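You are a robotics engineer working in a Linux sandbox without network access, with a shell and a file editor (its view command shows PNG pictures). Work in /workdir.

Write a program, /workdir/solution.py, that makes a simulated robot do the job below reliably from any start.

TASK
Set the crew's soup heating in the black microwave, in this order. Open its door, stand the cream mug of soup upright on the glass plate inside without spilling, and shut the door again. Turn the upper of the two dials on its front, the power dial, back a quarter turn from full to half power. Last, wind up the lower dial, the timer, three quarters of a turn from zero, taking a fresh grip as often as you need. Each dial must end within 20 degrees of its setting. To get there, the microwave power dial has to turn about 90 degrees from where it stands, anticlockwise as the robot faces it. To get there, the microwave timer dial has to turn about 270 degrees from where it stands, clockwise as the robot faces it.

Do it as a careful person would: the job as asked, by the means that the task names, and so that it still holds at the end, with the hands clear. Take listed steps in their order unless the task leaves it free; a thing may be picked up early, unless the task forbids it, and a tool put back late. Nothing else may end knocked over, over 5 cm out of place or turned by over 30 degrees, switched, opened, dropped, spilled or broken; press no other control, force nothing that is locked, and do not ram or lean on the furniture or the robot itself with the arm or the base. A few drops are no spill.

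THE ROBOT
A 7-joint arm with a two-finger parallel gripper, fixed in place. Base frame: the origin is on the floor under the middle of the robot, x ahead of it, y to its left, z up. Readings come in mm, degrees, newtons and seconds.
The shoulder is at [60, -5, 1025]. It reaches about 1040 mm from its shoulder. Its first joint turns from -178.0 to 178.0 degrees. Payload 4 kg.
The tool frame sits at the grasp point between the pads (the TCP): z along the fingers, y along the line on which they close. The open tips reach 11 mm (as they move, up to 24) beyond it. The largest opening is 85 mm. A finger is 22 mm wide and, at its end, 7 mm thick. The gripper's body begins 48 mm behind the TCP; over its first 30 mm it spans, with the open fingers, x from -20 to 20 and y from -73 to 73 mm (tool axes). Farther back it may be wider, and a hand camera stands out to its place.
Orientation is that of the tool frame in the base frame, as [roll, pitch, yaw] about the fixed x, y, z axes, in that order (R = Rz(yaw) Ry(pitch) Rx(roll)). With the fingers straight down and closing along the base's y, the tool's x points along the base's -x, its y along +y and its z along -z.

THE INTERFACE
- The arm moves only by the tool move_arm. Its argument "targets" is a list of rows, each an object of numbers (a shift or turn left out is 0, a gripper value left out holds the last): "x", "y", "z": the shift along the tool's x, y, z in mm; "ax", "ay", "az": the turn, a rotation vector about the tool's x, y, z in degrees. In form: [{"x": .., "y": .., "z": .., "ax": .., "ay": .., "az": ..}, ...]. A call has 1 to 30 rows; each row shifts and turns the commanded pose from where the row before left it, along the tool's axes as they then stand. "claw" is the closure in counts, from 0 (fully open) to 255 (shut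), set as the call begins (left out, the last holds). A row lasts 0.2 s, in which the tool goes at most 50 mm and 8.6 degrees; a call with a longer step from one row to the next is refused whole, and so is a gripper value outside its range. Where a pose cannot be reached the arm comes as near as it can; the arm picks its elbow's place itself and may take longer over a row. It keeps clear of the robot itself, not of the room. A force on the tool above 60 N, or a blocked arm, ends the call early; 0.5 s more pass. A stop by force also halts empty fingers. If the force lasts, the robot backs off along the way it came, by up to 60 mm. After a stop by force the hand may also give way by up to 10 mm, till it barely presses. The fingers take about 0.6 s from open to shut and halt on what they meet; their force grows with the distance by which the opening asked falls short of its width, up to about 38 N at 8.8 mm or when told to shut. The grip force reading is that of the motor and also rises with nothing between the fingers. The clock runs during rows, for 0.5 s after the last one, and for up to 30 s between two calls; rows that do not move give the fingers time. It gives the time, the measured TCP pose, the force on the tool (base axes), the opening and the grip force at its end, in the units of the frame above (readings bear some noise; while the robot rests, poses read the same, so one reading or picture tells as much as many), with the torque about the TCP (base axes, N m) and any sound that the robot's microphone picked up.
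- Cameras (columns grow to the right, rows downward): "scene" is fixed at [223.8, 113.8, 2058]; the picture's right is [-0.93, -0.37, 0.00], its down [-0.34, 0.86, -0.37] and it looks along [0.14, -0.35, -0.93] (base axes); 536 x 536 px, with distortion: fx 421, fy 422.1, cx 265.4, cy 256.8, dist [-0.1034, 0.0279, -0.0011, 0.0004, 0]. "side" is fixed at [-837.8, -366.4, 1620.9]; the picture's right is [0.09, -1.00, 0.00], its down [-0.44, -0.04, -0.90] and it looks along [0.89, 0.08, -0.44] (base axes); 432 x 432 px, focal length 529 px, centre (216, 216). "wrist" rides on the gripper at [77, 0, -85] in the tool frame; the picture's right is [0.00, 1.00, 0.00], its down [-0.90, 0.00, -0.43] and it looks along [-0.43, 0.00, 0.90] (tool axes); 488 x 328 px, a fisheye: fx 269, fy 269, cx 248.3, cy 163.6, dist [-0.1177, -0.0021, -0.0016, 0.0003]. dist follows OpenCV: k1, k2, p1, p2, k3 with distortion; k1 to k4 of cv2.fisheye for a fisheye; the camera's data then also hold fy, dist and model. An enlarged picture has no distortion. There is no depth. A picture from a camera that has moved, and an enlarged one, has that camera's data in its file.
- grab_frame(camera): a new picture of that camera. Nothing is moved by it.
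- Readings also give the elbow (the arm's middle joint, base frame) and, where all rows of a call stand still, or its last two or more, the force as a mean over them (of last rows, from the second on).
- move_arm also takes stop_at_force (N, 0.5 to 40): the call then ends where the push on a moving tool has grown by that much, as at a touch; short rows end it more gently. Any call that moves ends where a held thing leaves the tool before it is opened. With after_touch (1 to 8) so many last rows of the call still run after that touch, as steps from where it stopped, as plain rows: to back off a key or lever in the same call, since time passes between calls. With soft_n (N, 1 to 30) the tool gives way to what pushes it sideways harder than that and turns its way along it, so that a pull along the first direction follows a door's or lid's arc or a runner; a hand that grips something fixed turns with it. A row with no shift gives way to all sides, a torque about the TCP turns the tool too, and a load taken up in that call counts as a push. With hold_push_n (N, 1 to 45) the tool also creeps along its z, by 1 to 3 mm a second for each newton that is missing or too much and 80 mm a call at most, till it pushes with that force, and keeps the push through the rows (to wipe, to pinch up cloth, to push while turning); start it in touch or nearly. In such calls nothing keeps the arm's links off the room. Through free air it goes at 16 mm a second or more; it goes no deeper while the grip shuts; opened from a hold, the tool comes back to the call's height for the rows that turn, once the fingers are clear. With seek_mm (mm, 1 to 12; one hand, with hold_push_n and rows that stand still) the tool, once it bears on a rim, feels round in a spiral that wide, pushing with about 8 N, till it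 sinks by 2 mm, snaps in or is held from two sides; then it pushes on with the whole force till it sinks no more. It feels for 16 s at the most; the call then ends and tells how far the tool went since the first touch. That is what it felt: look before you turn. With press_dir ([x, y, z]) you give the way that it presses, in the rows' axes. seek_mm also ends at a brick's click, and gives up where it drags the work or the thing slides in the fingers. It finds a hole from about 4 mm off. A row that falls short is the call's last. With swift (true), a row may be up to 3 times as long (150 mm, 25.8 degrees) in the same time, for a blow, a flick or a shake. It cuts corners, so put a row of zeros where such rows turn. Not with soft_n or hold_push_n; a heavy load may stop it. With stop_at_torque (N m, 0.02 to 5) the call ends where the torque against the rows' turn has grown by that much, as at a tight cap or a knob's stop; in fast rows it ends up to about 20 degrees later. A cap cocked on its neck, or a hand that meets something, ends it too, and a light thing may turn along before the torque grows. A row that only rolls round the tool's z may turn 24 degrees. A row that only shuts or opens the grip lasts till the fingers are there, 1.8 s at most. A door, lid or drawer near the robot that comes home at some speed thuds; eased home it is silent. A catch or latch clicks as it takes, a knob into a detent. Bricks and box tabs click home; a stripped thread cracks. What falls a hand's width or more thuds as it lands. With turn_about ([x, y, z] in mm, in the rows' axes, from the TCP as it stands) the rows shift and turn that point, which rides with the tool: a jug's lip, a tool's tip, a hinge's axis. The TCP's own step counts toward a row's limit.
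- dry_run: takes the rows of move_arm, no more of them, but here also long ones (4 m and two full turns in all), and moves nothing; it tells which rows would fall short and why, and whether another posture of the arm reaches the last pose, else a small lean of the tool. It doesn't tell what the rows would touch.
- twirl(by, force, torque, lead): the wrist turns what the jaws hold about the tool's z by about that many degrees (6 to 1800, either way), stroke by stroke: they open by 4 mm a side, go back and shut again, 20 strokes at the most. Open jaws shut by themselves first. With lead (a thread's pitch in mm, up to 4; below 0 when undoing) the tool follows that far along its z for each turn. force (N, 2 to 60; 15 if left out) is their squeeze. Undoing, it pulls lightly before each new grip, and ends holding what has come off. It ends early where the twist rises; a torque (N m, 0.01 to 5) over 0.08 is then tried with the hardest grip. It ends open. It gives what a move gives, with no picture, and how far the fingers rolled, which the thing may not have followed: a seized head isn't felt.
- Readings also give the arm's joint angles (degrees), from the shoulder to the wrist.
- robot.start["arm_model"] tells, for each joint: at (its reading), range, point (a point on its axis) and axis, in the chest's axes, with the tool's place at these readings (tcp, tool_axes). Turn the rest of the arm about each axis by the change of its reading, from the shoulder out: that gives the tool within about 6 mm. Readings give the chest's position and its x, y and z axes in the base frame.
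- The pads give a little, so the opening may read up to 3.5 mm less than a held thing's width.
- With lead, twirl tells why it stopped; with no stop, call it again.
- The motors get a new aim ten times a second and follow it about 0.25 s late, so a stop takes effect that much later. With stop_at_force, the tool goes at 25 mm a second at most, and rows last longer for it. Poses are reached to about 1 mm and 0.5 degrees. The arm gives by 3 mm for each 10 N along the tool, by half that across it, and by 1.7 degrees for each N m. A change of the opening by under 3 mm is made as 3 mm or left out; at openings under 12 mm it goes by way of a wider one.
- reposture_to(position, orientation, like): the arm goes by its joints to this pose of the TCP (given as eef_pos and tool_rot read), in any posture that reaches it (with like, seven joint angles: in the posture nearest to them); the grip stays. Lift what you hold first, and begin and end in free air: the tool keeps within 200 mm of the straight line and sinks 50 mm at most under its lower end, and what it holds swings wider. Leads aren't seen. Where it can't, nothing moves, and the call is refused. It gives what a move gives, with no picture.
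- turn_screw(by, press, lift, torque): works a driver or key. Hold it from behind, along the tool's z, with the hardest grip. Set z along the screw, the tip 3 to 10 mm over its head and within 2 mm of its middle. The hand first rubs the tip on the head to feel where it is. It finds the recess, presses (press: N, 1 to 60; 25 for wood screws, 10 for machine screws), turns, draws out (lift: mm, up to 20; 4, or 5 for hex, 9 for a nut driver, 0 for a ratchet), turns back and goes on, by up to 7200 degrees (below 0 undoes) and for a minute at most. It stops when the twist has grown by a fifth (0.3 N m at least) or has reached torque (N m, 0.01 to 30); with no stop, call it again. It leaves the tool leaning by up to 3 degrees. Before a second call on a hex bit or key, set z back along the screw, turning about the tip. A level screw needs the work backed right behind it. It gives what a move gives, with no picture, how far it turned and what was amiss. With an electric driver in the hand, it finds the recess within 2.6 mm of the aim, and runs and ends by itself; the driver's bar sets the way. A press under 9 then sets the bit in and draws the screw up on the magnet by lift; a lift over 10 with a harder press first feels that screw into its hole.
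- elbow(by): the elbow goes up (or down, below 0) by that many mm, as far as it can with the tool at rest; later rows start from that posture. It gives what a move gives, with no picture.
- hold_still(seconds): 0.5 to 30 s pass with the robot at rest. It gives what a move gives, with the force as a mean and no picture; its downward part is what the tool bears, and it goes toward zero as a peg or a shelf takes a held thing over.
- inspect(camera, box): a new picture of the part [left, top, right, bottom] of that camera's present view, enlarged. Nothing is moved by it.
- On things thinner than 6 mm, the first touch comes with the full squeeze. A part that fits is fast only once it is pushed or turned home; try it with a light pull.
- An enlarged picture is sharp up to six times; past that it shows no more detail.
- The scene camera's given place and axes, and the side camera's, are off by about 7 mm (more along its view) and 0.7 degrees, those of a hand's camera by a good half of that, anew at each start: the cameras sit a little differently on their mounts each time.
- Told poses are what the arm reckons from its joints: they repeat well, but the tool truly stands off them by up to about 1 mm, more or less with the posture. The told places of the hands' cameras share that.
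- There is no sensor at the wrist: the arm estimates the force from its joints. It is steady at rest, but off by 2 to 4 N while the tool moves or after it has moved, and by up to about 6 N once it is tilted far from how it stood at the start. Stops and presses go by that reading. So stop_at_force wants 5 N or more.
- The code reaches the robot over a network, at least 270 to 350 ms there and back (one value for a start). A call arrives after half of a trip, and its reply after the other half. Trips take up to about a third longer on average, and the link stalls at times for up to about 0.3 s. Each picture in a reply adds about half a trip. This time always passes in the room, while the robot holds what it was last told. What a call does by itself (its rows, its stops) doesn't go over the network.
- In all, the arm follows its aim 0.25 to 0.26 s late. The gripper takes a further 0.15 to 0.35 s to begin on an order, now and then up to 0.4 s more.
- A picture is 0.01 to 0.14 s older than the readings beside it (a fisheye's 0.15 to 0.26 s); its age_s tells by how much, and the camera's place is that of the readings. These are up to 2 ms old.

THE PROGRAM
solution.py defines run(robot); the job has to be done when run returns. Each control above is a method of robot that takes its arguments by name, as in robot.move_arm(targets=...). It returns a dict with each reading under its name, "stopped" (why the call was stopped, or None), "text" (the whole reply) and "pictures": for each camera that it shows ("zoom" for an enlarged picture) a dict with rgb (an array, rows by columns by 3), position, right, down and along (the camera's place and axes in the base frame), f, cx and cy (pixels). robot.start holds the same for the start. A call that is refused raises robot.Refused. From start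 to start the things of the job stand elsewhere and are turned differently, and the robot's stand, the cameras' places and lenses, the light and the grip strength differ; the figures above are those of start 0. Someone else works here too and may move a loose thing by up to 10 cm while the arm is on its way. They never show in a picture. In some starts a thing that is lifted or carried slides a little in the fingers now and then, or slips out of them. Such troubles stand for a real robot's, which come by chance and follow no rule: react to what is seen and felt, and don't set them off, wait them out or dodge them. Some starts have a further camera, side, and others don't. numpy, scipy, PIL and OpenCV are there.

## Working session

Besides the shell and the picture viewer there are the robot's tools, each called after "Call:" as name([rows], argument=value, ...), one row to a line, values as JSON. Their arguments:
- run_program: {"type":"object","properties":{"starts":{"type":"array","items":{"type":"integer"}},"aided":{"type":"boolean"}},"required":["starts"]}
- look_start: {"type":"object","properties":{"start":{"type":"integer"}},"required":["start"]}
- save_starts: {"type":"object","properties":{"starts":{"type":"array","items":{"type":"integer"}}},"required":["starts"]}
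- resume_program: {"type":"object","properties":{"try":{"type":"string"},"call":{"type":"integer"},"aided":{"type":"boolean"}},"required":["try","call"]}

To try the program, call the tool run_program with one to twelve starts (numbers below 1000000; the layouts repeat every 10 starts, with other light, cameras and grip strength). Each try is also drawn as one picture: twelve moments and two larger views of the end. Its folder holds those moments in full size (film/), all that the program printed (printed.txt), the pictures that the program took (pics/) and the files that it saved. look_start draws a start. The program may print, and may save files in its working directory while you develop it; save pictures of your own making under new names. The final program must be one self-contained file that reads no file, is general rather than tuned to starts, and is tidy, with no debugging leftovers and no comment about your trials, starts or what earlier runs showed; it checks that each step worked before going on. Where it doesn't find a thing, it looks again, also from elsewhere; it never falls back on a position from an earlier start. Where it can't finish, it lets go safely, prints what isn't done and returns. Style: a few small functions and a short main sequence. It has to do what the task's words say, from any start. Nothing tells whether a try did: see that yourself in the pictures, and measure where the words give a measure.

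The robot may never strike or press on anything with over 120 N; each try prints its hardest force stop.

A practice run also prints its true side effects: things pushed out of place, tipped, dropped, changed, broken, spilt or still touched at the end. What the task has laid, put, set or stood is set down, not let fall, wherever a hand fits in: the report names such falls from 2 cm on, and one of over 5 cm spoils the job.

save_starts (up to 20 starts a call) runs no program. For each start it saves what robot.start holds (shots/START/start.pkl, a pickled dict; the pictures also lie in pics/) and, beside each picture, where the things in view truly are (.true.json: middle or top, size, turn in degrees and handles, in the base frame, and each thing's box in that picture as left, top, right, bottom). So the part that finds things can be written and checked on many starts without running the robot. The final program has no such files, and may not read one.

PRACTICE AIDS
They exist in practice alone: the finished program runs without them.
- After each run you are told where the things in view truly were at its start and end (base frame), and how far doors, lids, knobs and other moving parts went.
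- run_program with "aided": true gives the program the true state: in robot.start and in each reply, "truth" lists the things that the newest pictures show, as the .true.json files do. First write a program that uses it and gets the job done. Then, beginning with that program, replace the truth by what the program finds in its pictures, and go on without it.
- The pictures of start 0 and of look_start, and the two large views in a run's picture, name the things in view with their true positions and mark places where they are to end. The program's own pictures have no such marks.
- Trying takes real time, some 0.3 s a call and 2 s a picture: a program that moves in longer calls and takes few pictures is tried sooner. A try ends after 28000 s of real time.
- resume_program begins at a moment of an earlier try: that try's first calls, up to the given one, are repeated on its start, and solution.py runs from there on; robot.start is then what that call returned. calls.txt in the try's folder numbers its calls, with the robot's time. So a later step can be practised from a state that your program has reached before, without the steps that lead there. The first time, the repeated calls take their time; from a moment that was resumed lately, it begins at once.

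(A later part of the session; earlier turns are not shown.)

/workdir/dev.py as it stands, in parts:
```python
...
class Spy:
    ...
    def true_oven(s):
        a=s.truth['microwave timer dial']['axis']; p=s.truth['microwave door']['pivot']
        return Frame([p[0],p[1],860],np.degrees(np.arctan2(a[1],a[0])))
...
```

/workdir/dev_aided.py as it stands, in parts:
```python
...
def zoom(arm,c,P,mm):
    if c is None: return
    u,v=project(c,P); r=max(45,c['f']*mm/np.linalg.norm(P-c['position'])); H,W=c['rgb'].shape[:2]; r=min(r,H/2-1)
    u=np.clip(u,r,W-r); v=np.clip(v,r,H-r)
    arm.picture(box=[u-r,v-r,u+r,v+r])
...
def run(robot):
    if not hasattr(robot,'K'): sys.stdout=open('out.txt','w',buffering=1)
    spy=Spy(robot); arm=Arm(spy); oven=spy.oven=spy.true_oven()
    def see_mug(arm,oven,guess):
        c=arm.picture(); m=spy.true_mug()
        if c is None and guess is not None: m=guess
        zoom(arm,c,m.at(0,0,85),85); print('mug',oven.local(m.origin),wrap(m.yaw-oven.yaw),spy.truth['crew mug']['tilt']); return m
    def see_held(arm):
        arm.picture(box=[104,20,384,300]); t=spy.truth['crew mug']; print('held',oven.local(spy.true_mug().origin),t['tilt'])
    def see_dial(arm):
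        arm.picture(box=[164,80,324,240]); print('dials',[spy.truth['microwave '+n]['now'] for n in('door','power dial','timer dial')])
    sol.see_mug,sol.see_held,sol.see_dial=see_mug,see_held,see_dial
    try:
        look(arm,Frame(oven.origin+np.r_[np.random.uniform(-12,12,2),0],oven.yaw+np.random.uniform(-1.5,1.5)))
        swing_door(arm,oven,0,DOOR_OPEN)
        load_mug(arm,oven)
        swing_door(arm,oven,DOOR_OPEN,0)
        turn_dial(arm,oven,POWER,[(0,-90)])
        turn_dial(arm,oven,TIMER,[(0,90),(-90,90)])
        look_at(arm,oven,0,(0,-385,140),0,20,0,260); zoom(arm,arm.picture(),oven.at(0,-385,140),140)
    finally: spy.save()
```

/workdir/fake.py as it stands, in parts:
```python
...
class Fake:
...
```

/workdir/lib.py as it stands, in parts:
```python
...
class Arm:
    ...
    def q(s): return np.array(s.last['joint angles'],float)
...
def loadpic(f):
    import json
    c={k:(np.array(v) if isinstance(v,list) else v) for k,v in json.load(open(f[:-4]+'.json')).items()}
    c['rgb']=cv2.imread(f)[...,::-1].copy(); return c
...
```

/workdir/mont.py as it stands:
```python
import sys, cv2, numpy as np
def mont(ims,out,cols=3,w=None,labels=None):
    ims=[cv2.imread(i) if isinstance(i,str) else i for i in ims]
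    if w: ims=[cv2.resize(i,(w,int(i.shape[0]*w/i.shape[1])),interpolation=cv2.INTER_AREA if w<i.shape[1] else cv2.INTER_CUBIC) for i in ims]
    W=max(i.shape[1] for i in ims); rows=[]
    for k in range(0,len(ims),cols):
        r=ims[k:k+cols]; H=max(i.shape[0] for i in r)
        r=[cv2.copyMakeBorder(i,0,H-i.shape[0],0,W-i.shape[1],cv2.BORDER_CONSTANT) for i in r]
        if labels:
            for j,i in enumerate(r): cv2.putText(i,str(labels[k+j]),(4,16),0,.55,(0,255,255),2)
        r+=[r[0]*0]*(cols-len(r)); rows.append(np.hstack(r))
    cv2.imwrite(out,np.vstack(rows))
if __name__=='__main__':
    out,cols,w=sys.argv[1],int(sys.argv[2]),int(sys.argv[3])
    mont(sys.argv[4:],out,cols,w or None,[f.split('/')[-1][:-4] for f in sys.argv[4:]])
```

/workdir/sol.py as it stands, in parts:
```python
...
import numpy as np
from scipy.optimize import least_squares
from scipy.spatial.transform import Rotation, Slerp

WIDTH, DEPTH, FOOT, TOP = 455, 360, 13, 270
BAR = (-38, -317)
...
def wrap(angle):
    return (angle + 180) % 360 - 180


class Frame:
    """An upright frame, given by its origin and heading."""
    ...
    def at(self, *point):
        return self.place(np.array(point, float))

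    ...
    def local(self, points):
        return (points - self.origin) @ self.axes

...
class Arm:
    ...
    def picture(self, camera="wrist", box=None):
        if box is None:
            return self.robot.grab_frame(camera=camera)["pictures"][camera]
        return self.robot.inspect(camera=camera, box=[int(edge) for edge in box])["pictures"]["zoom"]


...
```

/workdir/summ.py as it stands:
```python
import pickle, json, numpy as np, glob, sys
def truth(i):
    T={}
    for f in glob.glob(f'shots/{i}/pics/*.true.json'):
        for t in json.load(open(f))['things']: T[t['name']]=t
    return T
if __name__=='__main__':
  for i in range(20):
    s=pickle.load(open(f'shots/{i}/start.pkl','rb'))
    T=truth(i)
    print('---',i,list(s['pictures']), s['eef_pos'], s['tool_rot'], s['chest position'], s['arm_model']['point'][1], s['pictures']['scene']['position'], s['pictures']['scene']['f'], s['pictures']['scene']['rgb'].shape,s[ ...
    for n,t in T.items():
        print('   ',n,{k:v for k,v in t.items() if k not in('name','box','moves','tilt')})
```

```bash
cd /workdir
sed -i "s/if not hasattr(robot,'K'):/if type(robot).__name__!='Fake':/" solution.py dev_aided.py
for i in 1 3 4 5 6 7 8 9; do echo "== $i"; python3 - <<E
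import re
L=open('runs/008_start$i/printed.txt').read().split('\n'); z=None; out=[]
for l in L:
    m=re.search(r'\} \[ *(\S+) +(\S+) +(\S+?) *\] q.* F \[(.*?)\].* op (\S+)',l)
    if m: z=float(m[3]); op=m[5]; fz=m[4].split()[2]
    if l.startswith('held'):
        v=l[l.index('[')+1:l.index(']')].split(); out.append('%.0f/%s/%s/t%s'%(z-float(v[2]),op,fz,l.split()[-1]))
    if l.startswith('door at'): out.append('door %s'%l[8:])
    if 'heard' in l: out.append(l[l.index('heard'):][:14])
print(' '.join(out))
E
done; cd runs/008_start4/pics; python3 ../../../mont.py ../../../v/a.png 3 400 $(ls *.png | tail -3)
```

```text
== 1
door [-318.   -27.6  189.6] 62/78.7/1.8/t0 62/78.7/-5.4/t0 68/78.7/-6.2/t2 46/77.9/-1.5/t0 47/77.9/-6.8/t0 47/77.9/-6.1/t0 66/85.1/-1.9/t0 door [ -44.3 -315.8  189.5] heard: click'] heard: click']
== 3
door [-317.6  -28.2  189.1] 59/82.8/5.2/t0 64/78.8/-4./t1 63/78.8/-4.3/t0 46/77.6/-1.5/t0 46/77.6/-4.8/t0 46/77.6/-4./t0 66/85.2/-1.5/t0 door [ -46.8 -315.5  189.8] heard: click'] heard: click']
== 4
door [-317.5  -29.3  189. ] 66/78.8/0.6/t0 66/78.8/-5.4/t0 68/77.5/-3.7/t0 59/82.8/7./t0 60/82.8/-4.7/t0 59/82.8/-3.3/t0 47/78.0/0.8/t0 103/79.5/0./t0
== 5
door [-317.3  -27.8  188.9] 60/82.4/8.1/t0 60/82.4/-5.7/t0 61/82.4/-3.7/t0 46/77.8/-3.2/t0 46/77.8/-6.1/t0 46/77.8/-8.2/t0 66/85.3/-3.8/t0 door [ -43.  -315.7  190.2] heard: click'] heard: click']
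== 6
door [-317.6  -28.1  189.6] 63/79.2/3.8/t0 64/78.8/-4.6/t0 64/78.8/-2.3/t1 46/78.0/0.8/t0 46/78.0/-5.3/t0 48/78.0/-2.9/t1 65/85.2/-0.9/t0 door [ -45.3 -315.8  190.2] heard: click'] heard: click']
== 7
door [-317.3  -27.2  188.6] 59/81.9/3.3/t0 60/81.9/-5.2/t0 59/81.9/-3.6/t0 45/77.7/0.3/t0 46/77.7/-4.9/t1 46/77.7/-4.1/t0 66/85.0/-0.1/t0 door [ -46.  -315.7  189.7] heard: click'] heard: click']
== 8
door [-317.5  -28.1  189.6] 62/78.7/2.8/t0 63/78.7/-5.6/t0 66/77.6/-5.8/t1 46/76.7/0.2/t0 47/76.7/-5.7/t0 47/76.7/-4.7/t0 66/85.1/1./t0 heard: click'] door [ -42.3 -315.7  190.5] heard: click']
== 9
door [-317.8  -28.1  188.6] 64/77.3/2.7/t0 64/77.3/-5.6/t0 64/76.8/-4.7/t0 59/83.3/5.7/t0 60/83.3/-6.1/t0 58/83.3/-5.7/t0 46/78.0/0./t0 47/78.0/-3.9/t0 47/78.0/-4.7/t0 67/85.1/0.1/t0 door [ -46.5 -315.7  190.8] heard: click'] heard: click']
```

View /workdir/v/a.png

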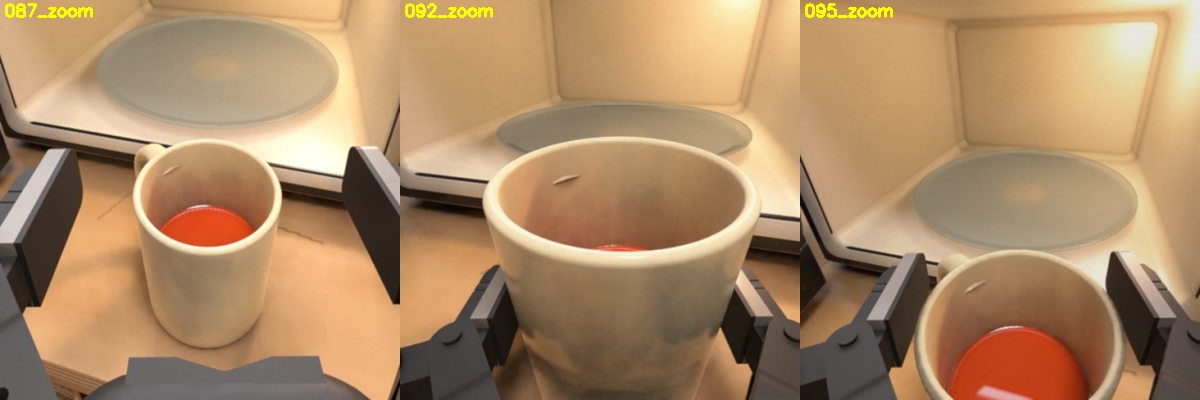

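```bash
cd /workdir && python3 mont.py v/a.png 4 400 $(for r in 008_start3 008_start5 008_start7; do ls runs/$r/pics/*zoom.png | head -4; done) $(for r in 008_start3 008_start5 008_start7 008_start9; do ls runs/$r/pics/*wrist.png | sed -n 2p; done); python3 - <<'E'
from lib import *
import glob
for r in sorted(glob.glob('runs/00[78]*')):
    c=loadpic(r+'/pics/000_wrist.png'); print(r,c['rgb'].shape,c['f'],c['cx'],c['cy'],c.get('model'),list(c)[-4:], loadpic(sorted(glob.glob(r+'/pics/*zoom.png'))[0])['rgb'].shape)
E
```

```text
runs/007_start0 (328, 488, 3) 269.0 248.3 163.6 fisheye ['dist', 'model', 'age_s', 'rgb'] (488, 488, 3)
runs/007_start2 (328, 488, 3) 269.0 248.3 163.6 fisheye ['dist', 'model', 'age_s', 'rgb'] (488, 488, 3)
runs/008_start1 (328, 488, 3) 269.0 248.3 163.6 fisheye ['dist', 'model', 'age_s', 'rgb'] (488, 488, 3)
runs/008_start3 (328, 488, 3) 269.0 248.3 163.6 fisheye ['dist', 'model', 'age_s', 'rgb'] (488, 488, 3)
runs/008_start4 (328, 488, 3) 269.0 248.3 163.6 fisheye ['dist', 'model', 'age_s', 'rgb'] (488, 488, 3)
runs/008_start5 (328, 488, 3) 269.0 248.3 163.6 fisheye ['dist', 'model', 'age_s', 'rgb'] (488, 488, 3)
runs/008_start6 (328, 488, 3) 269.0 248.3 163.6 fisheye ['dist', 'model', 'age_s', 'rgb'] (488, 488, 3)
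runs/008_start7 (328, 488, 3) 269.0 248.3 163.6 fisheye ['dist', 'model', 'age_s', 'rgb'] (488, 488, 3)
runs/008_start8 (328, 488, 3) 269.0 248.3 163.6 fisheye ['dist', 'model', 'age_s', 'rgb'] (488, 488, 3)
runs/008_start9 (328, 488, 3) 269.0 248.3 163.6 fisheye ['dist', 'model', 'age_s', 'rgb'] (488, 488, 3)
```

View /workdir/v/a.png

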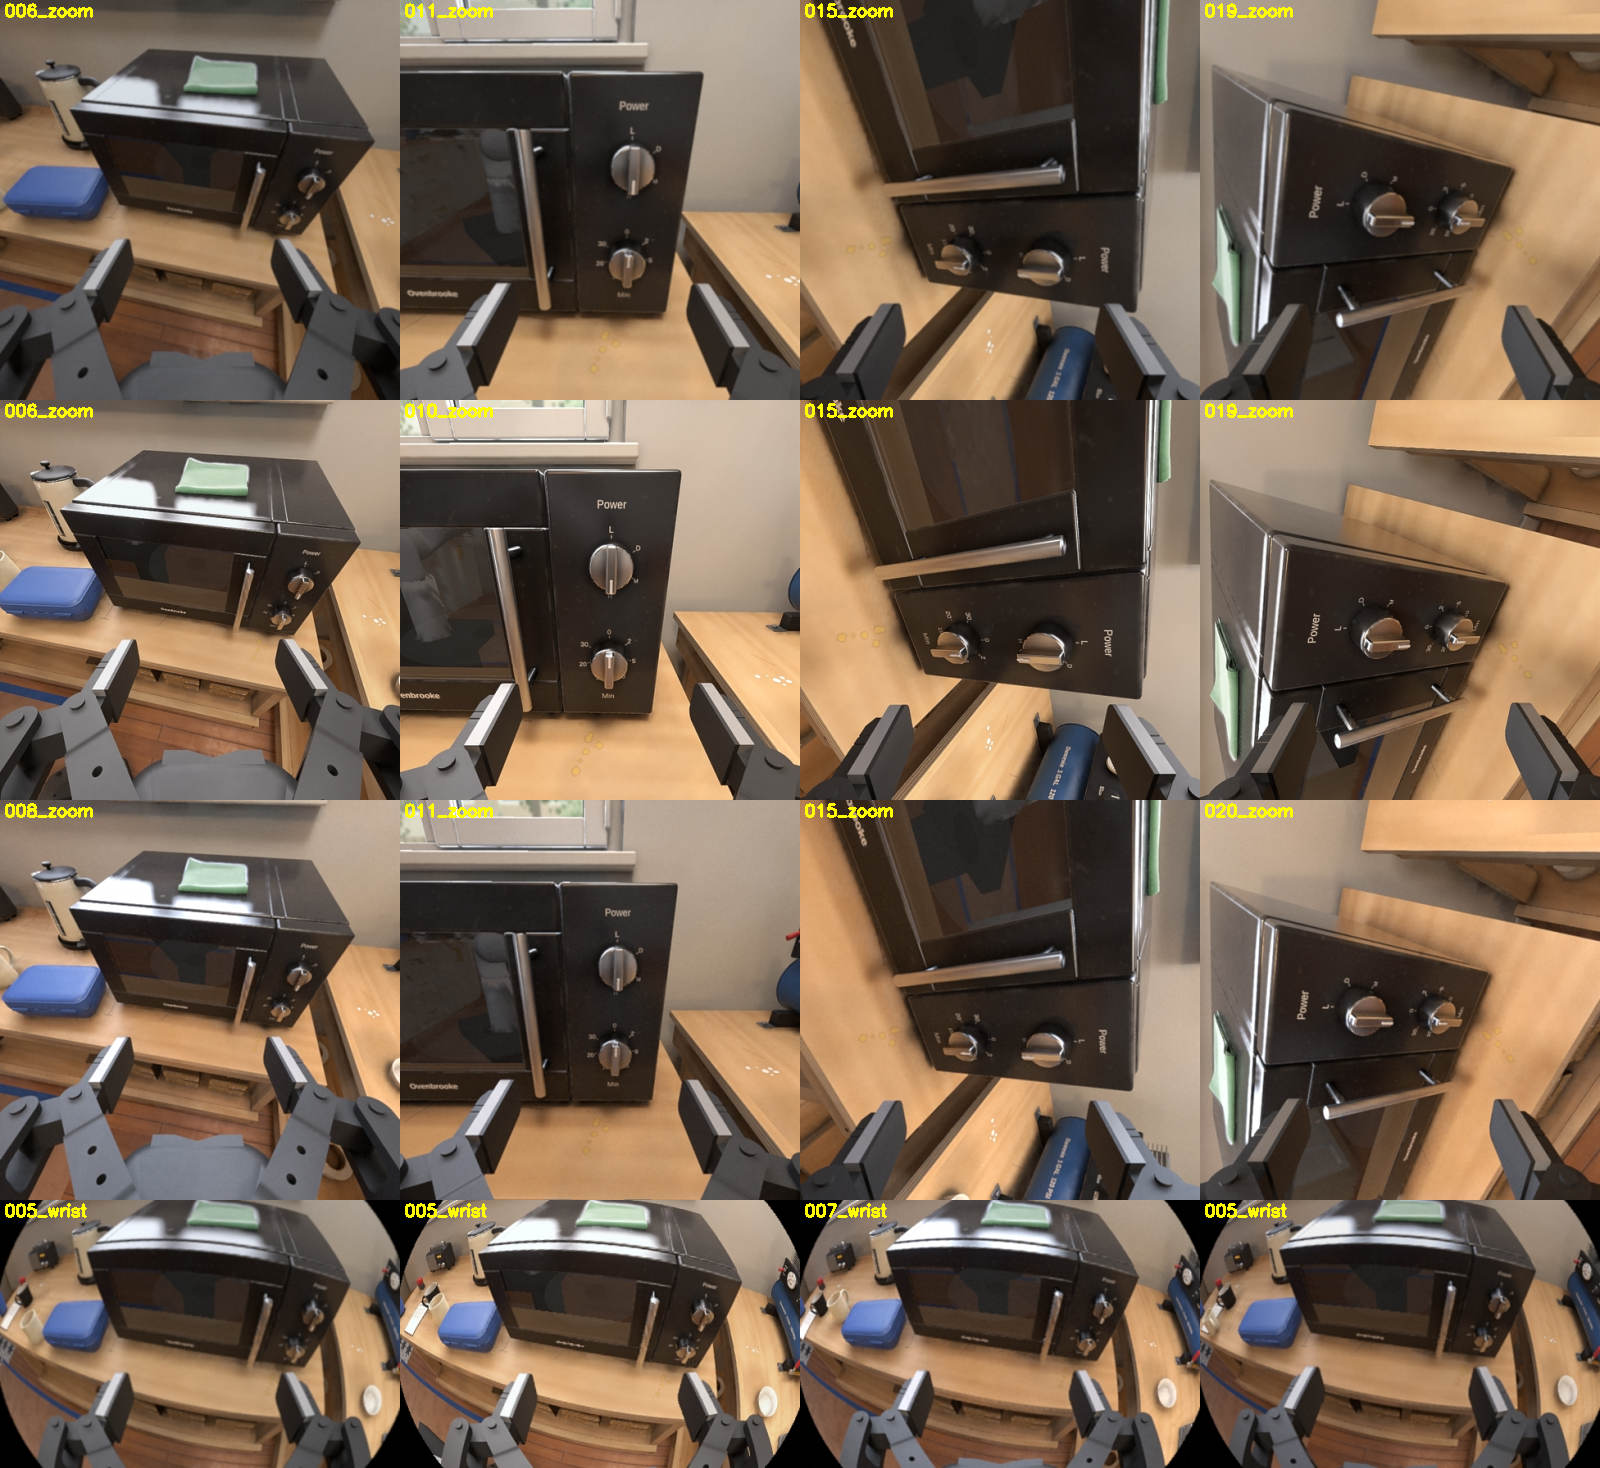

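```bash
cd /workdir && python3 - <<'E'
from mont import mont
import glob
mont([f'shots/{i}/pics/'+[f.split('/')[-1] for f in glob.glob(f'shots/{i}/pics/*scene.png')][0] for i in range(20)],'v/a.png',5,300,list(range(20)))
print([i for i in range(20) if glob.glob(f'shots/{i}/pics/*side.png')])
E
```

```text
[0, 1, 2, 3, 4, 5, 6, 7, 8, 9, 10, 11, 12, 13, 14, 15, 16, 17, 18, 19]
```

View /workdir/v/a.png

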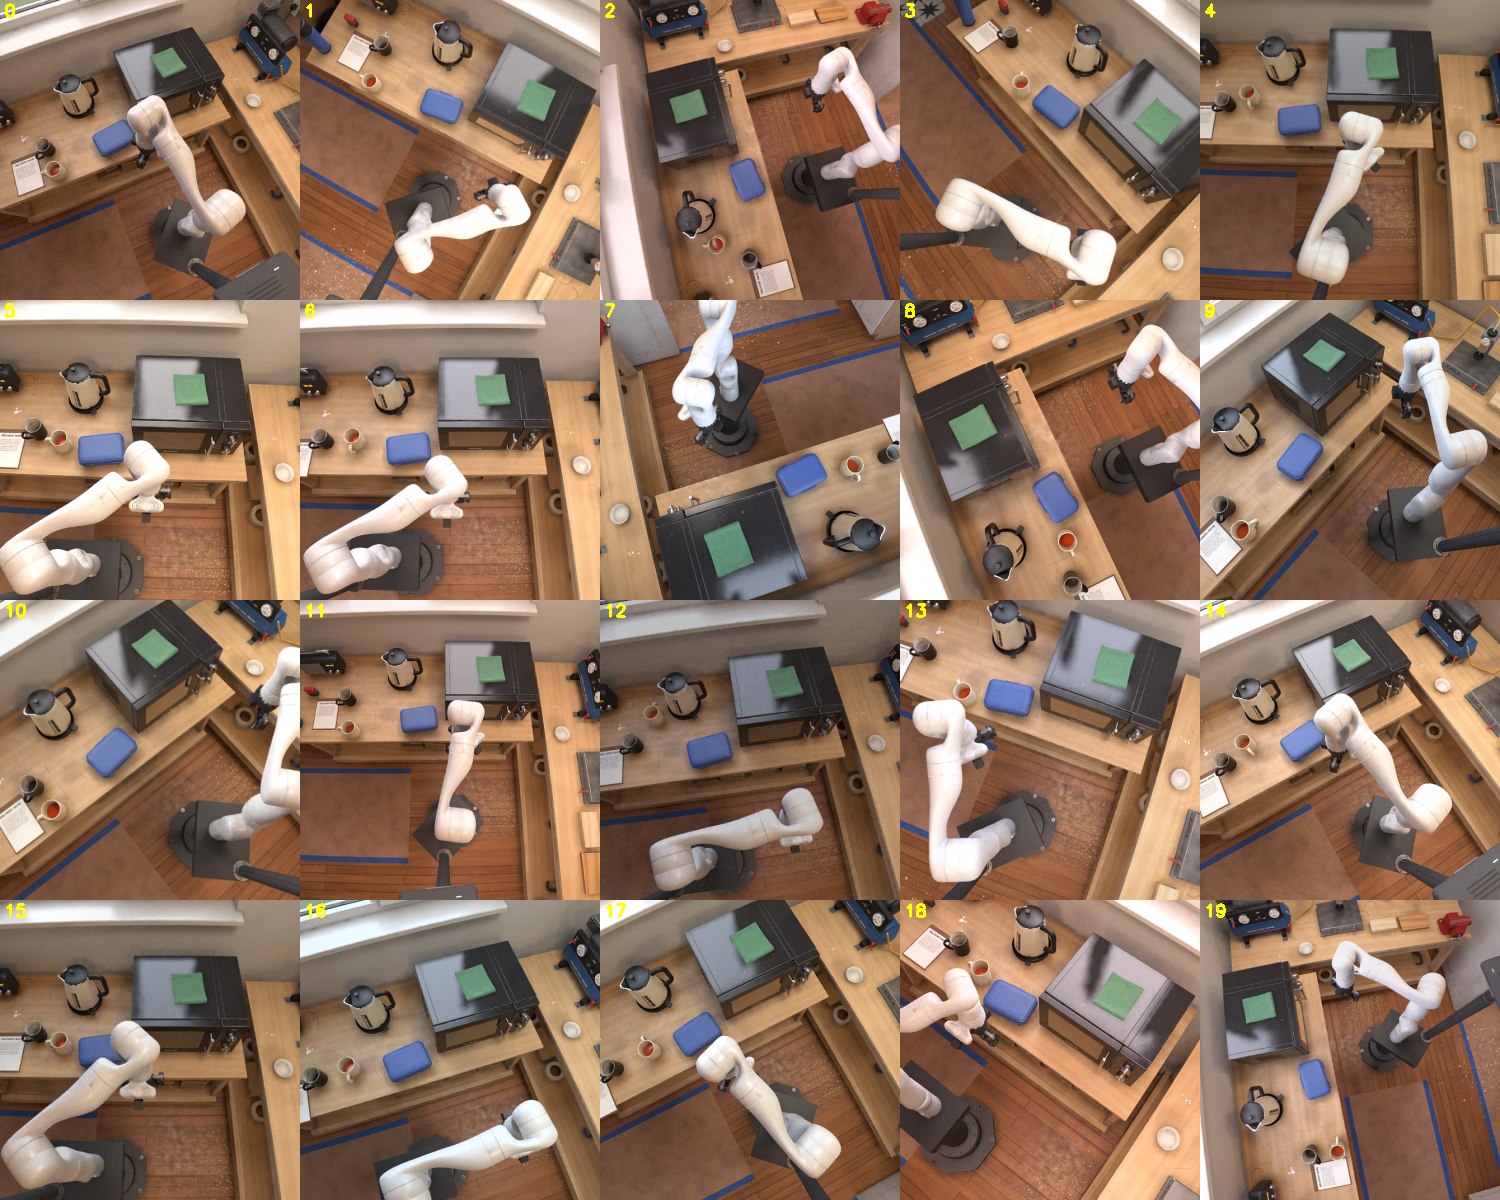

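```bash
cd /workdir && cat > vis.py <<'E'
from sol import *
CHANCE = np.random.default_rng(1)

def project(view, points):
    """Pixel columns and rows of points, and whether they are in the picture."""
    x, y, z = np.moveaxis((points - view["position"]) @ np.transpose([view["right"], view["down"], view["along"]]), -1, 0)
    radius = np.hypot(x, y) + 1e-9
    k = view.get("dist")
    k = np.zeros(4) if k is None else k
    bent = np.arctan2(radius, z) if view.get("model") == "fisheye" else radius / np.maximum(z, 1)
    scale = bent * (1 + bent ** 2 * (k[0] + bent ** 2 * k[1])) / radius
    u, v = view["cx"] + view["f"] * x * scale, view["cy"] + view.get("fy", view["f"]) * y * scale
    rows, columns = view["rgb"].shape[:2]
    return u, v, (z > 0.5 * radius) & (u > 0) & (u < columns - 1) & (v > 0) & (v < rows - 1)


def sample(view, layer, points):
    """The values of a picture-sized array where the points show; NaN for those out of view."""
    u, v, inside = project(view, points)
    values = map_coordinates(layer, [v, u], order=1)
    return np.where(inside, values, np.nan)


def climb(score, guesses, spread, rounds=10):
    """Breed guesses toward the highest score; returns the best one and its score."""
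    for k in range(rounds):
        scores = np.concatenate([score(guesses[i:i + 2000]) for i in range(0, len(guesses), 2000)])
        best = guesses[np.argsort(-scores)[:15]]
        guesses = np.repeat(best, 20, 0)
        guesses += CHANCE.normal(0, 1, guesses.shape) * spread * 0.7 ** k * (np.arange(300) % 20 > 0)[:, None]
    return best[0], scores.max()


def outline_contrast(view, poses, band):
    """How much darker and cooler the picture is inside the outline of an oven at each (x, y, yaw) than outside."""
    tone = cv2.GaussianBlur(view["rgb"].astype(np.float32) @ np.float32([1, 0, -0.5]), (0, 0), 1)
    tone /= np.median(tone)
    half = np.array([DEPTH, WIDTH, TOP - FOOT]) / 2
    middle = np.array([DEPTH / 2, -WIDTH / 2, (TOP + FOOT) / 2])
    edges = np.array([edge for edge in product((-1, 0, 1), repeat=3) if edge.count(0) == 1])
    sides = np.repeat(edges, 8, 0)
    points = middle + half * np.where(sides == 0, np.tile(np.linspace(-0.85, 0.85, 8), 12)[:, None], sides)
    axes = Rotation.from_euler("z", poses[:, 2:], degrees=True).as_matrix()
    origins = np.c_[poses[:, :2], np.full(len(poses), BENCH)][:, None]
    facing = ((view["position"] - origins) @ axes - points) * sides > 0
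    inner, outer = (sample(view, tone, origins + (points + way * band * sides) @ axes.swapaxes(1, 2)) for way in (-1, 1))
    contrast = np.clip(outer - inner, -0.2, 0.4) - np.clip(inner - 0.55, 0, 0.3)
    return np.nansum(contrast * (facing.sum(-1) == 1), 1) / 48


def fit_outline(views, guesses):
    pose, _ = climb(lambda poses: sum(outline_contrast(view, poses, 25) for view in views), guesses, [20, 20, 4], 4)
    pose, score = climb(lambda poses: sum(outline_contrast(view, poses, 7) for view in views), np.tile(pose, (15, 1)), [14, 14, 3])
    return Frame([*pose[:2], BENCH], pose[2]), score / len(views)


def oven_guesses(shoulder):
    """Poses within reach in which the oven's front faces the robot."""
    poses = np.array(list(product(range(-1000, 1000, 35), range(-1000, 1000, 35), range(-180, 180, 7))), float)
    seen = Rotation.from_euler("z", poses[:, 2:], degrees=True).apply(shoulder - np.c_[poses[:, :2], poses[:, 2] * 0], inverse=True)
    return poses[(seen[:, 0] < -370) & (np.hypot(seen[:, 0], seen[:, 1] + WIDTH / 2) < 850)]
E
sed -i 's/^from scipy.optimize/from scipy.ndimage import map_coordinates\nfrom scipy.optimize/; s/^WIDTH, DEPTH/BENCH = 860\nWIDTH, DEPTH/' sol.py
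cat > t15.py <<'E'
from fake import *
from vis import *
for i in range(int(sys.argv[1]),20,2):
    f=Fake(i); spy=Spy(f); oven=spy.true_oven(); P=f.start['pictures']; out=[]
    G=oven_guesses(f.K.shoulder)
    for names in (['scene'],['scene','side']):
        t=time.time(); o,s=fit_outline([P[n] for n in names],G)
        out.append('%s %5.1f s%.2f t%.0f'%(oven.local(o.at(0,-228,0))[:2]+[0,228],wrap(o.yaw-oven.yaw),s,time.time()-t))
    print(i,len(G),*out,sep='  ',flush=True)
E
python3 t15.py 0 > /tmp/a & python3 t15.py 1 > /tmp/b; wait; sort -n /tmp/a /tmp/b
```

```text
0  22187  [ 5.6 -8. ]  -1.3 s0.16 t1  [ -1.3 -14.7]  -0.2 s0.14 t2
1  22215  [62.5  9.8]   0.8 s0.17 t1  [-9.8  6.2]   1.5 s0.10 t2
2  22217  [-2.1  8.1]  -0.6 s0.26 t1  [-2.3  5.6]  -0.6 s0.21 t2
3  22203  [161.5 138.6] -65.6 s0.08 t1  [-2.3 -8.9]  -0.9 s0.17 t2
4  22218  [7.4 2.1]   0.4 s0.26 t1  [-2.   3.8]  -0.4 s0.14 t2
5  22215  [-4.  -8.2]  -0.0 s0.28 t1  [-4.8 -6.5]   0.5 s0.27 t2
6  22207  [ 3.6 -6.6]   0.3 s0.32 t1  [3.3 2.4]  -0.2 s0.26 t2
7  22208  [49.7 23.9] -16.5 s0.14 t1  [21.1 14.5]  -5.8 s0.16 t2
8  22213  [0.2 2.5]  -0.8 s0.17 t1  [-3.5  4.8]  -0.1 s0.14 t1
9  22213  [11.7  4.4]   0.8 s0.30 t1  [ 8.  -0.5]   1.7 s0.23 t2
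10  22204  [ 7.8 11. ]  -0.8 s0.19 t1  [7.9 2.5]  -0.6 s0.14 t2
11  22200  [12.9 28.6]   0.4 s0.20 t1  [20.2 31.1]  -4.7 s0.14 t1
12  22210  [ 29.9 -17.6]   1.9 s0.27 t1  [ 30.4 -17.3]   1.8 s0.14 t2
13  22194  [71.   9.1]  -2.0 s0.12 t1  [-5.4  4.8]  -0.2 s0.13 t2
14  22184  [ 9.7 -1.7]  -0.6 s0.14 t1  [ 3.6 -0.8]  -0.4 s0.11 t2
15  22198  [ 3.4 -6.4]   0.2 s0.20 t1  [ 3.8 -5.6]   0.1 s0.17 t2
16  22218  [ 5.3 -6.4]   0.8 s0.21 t1  [ 3.9 -7.6]   0.7 s0.17 t2
17  22187  [  3.4 -20.2]   1.4 s0.17 t1  [ -1.6 -16.8]   1.4 s0.14 t2
18  22187  [-0.7 20.3]  -0.6 s0.19 t1  [ 1.3 20.5]  -1.5 s0.13 t2
19  22214  [66.2 -3.5]   0.9 s0.13 t1  [50.6 84.9] -14.7 s0.04 t2
```

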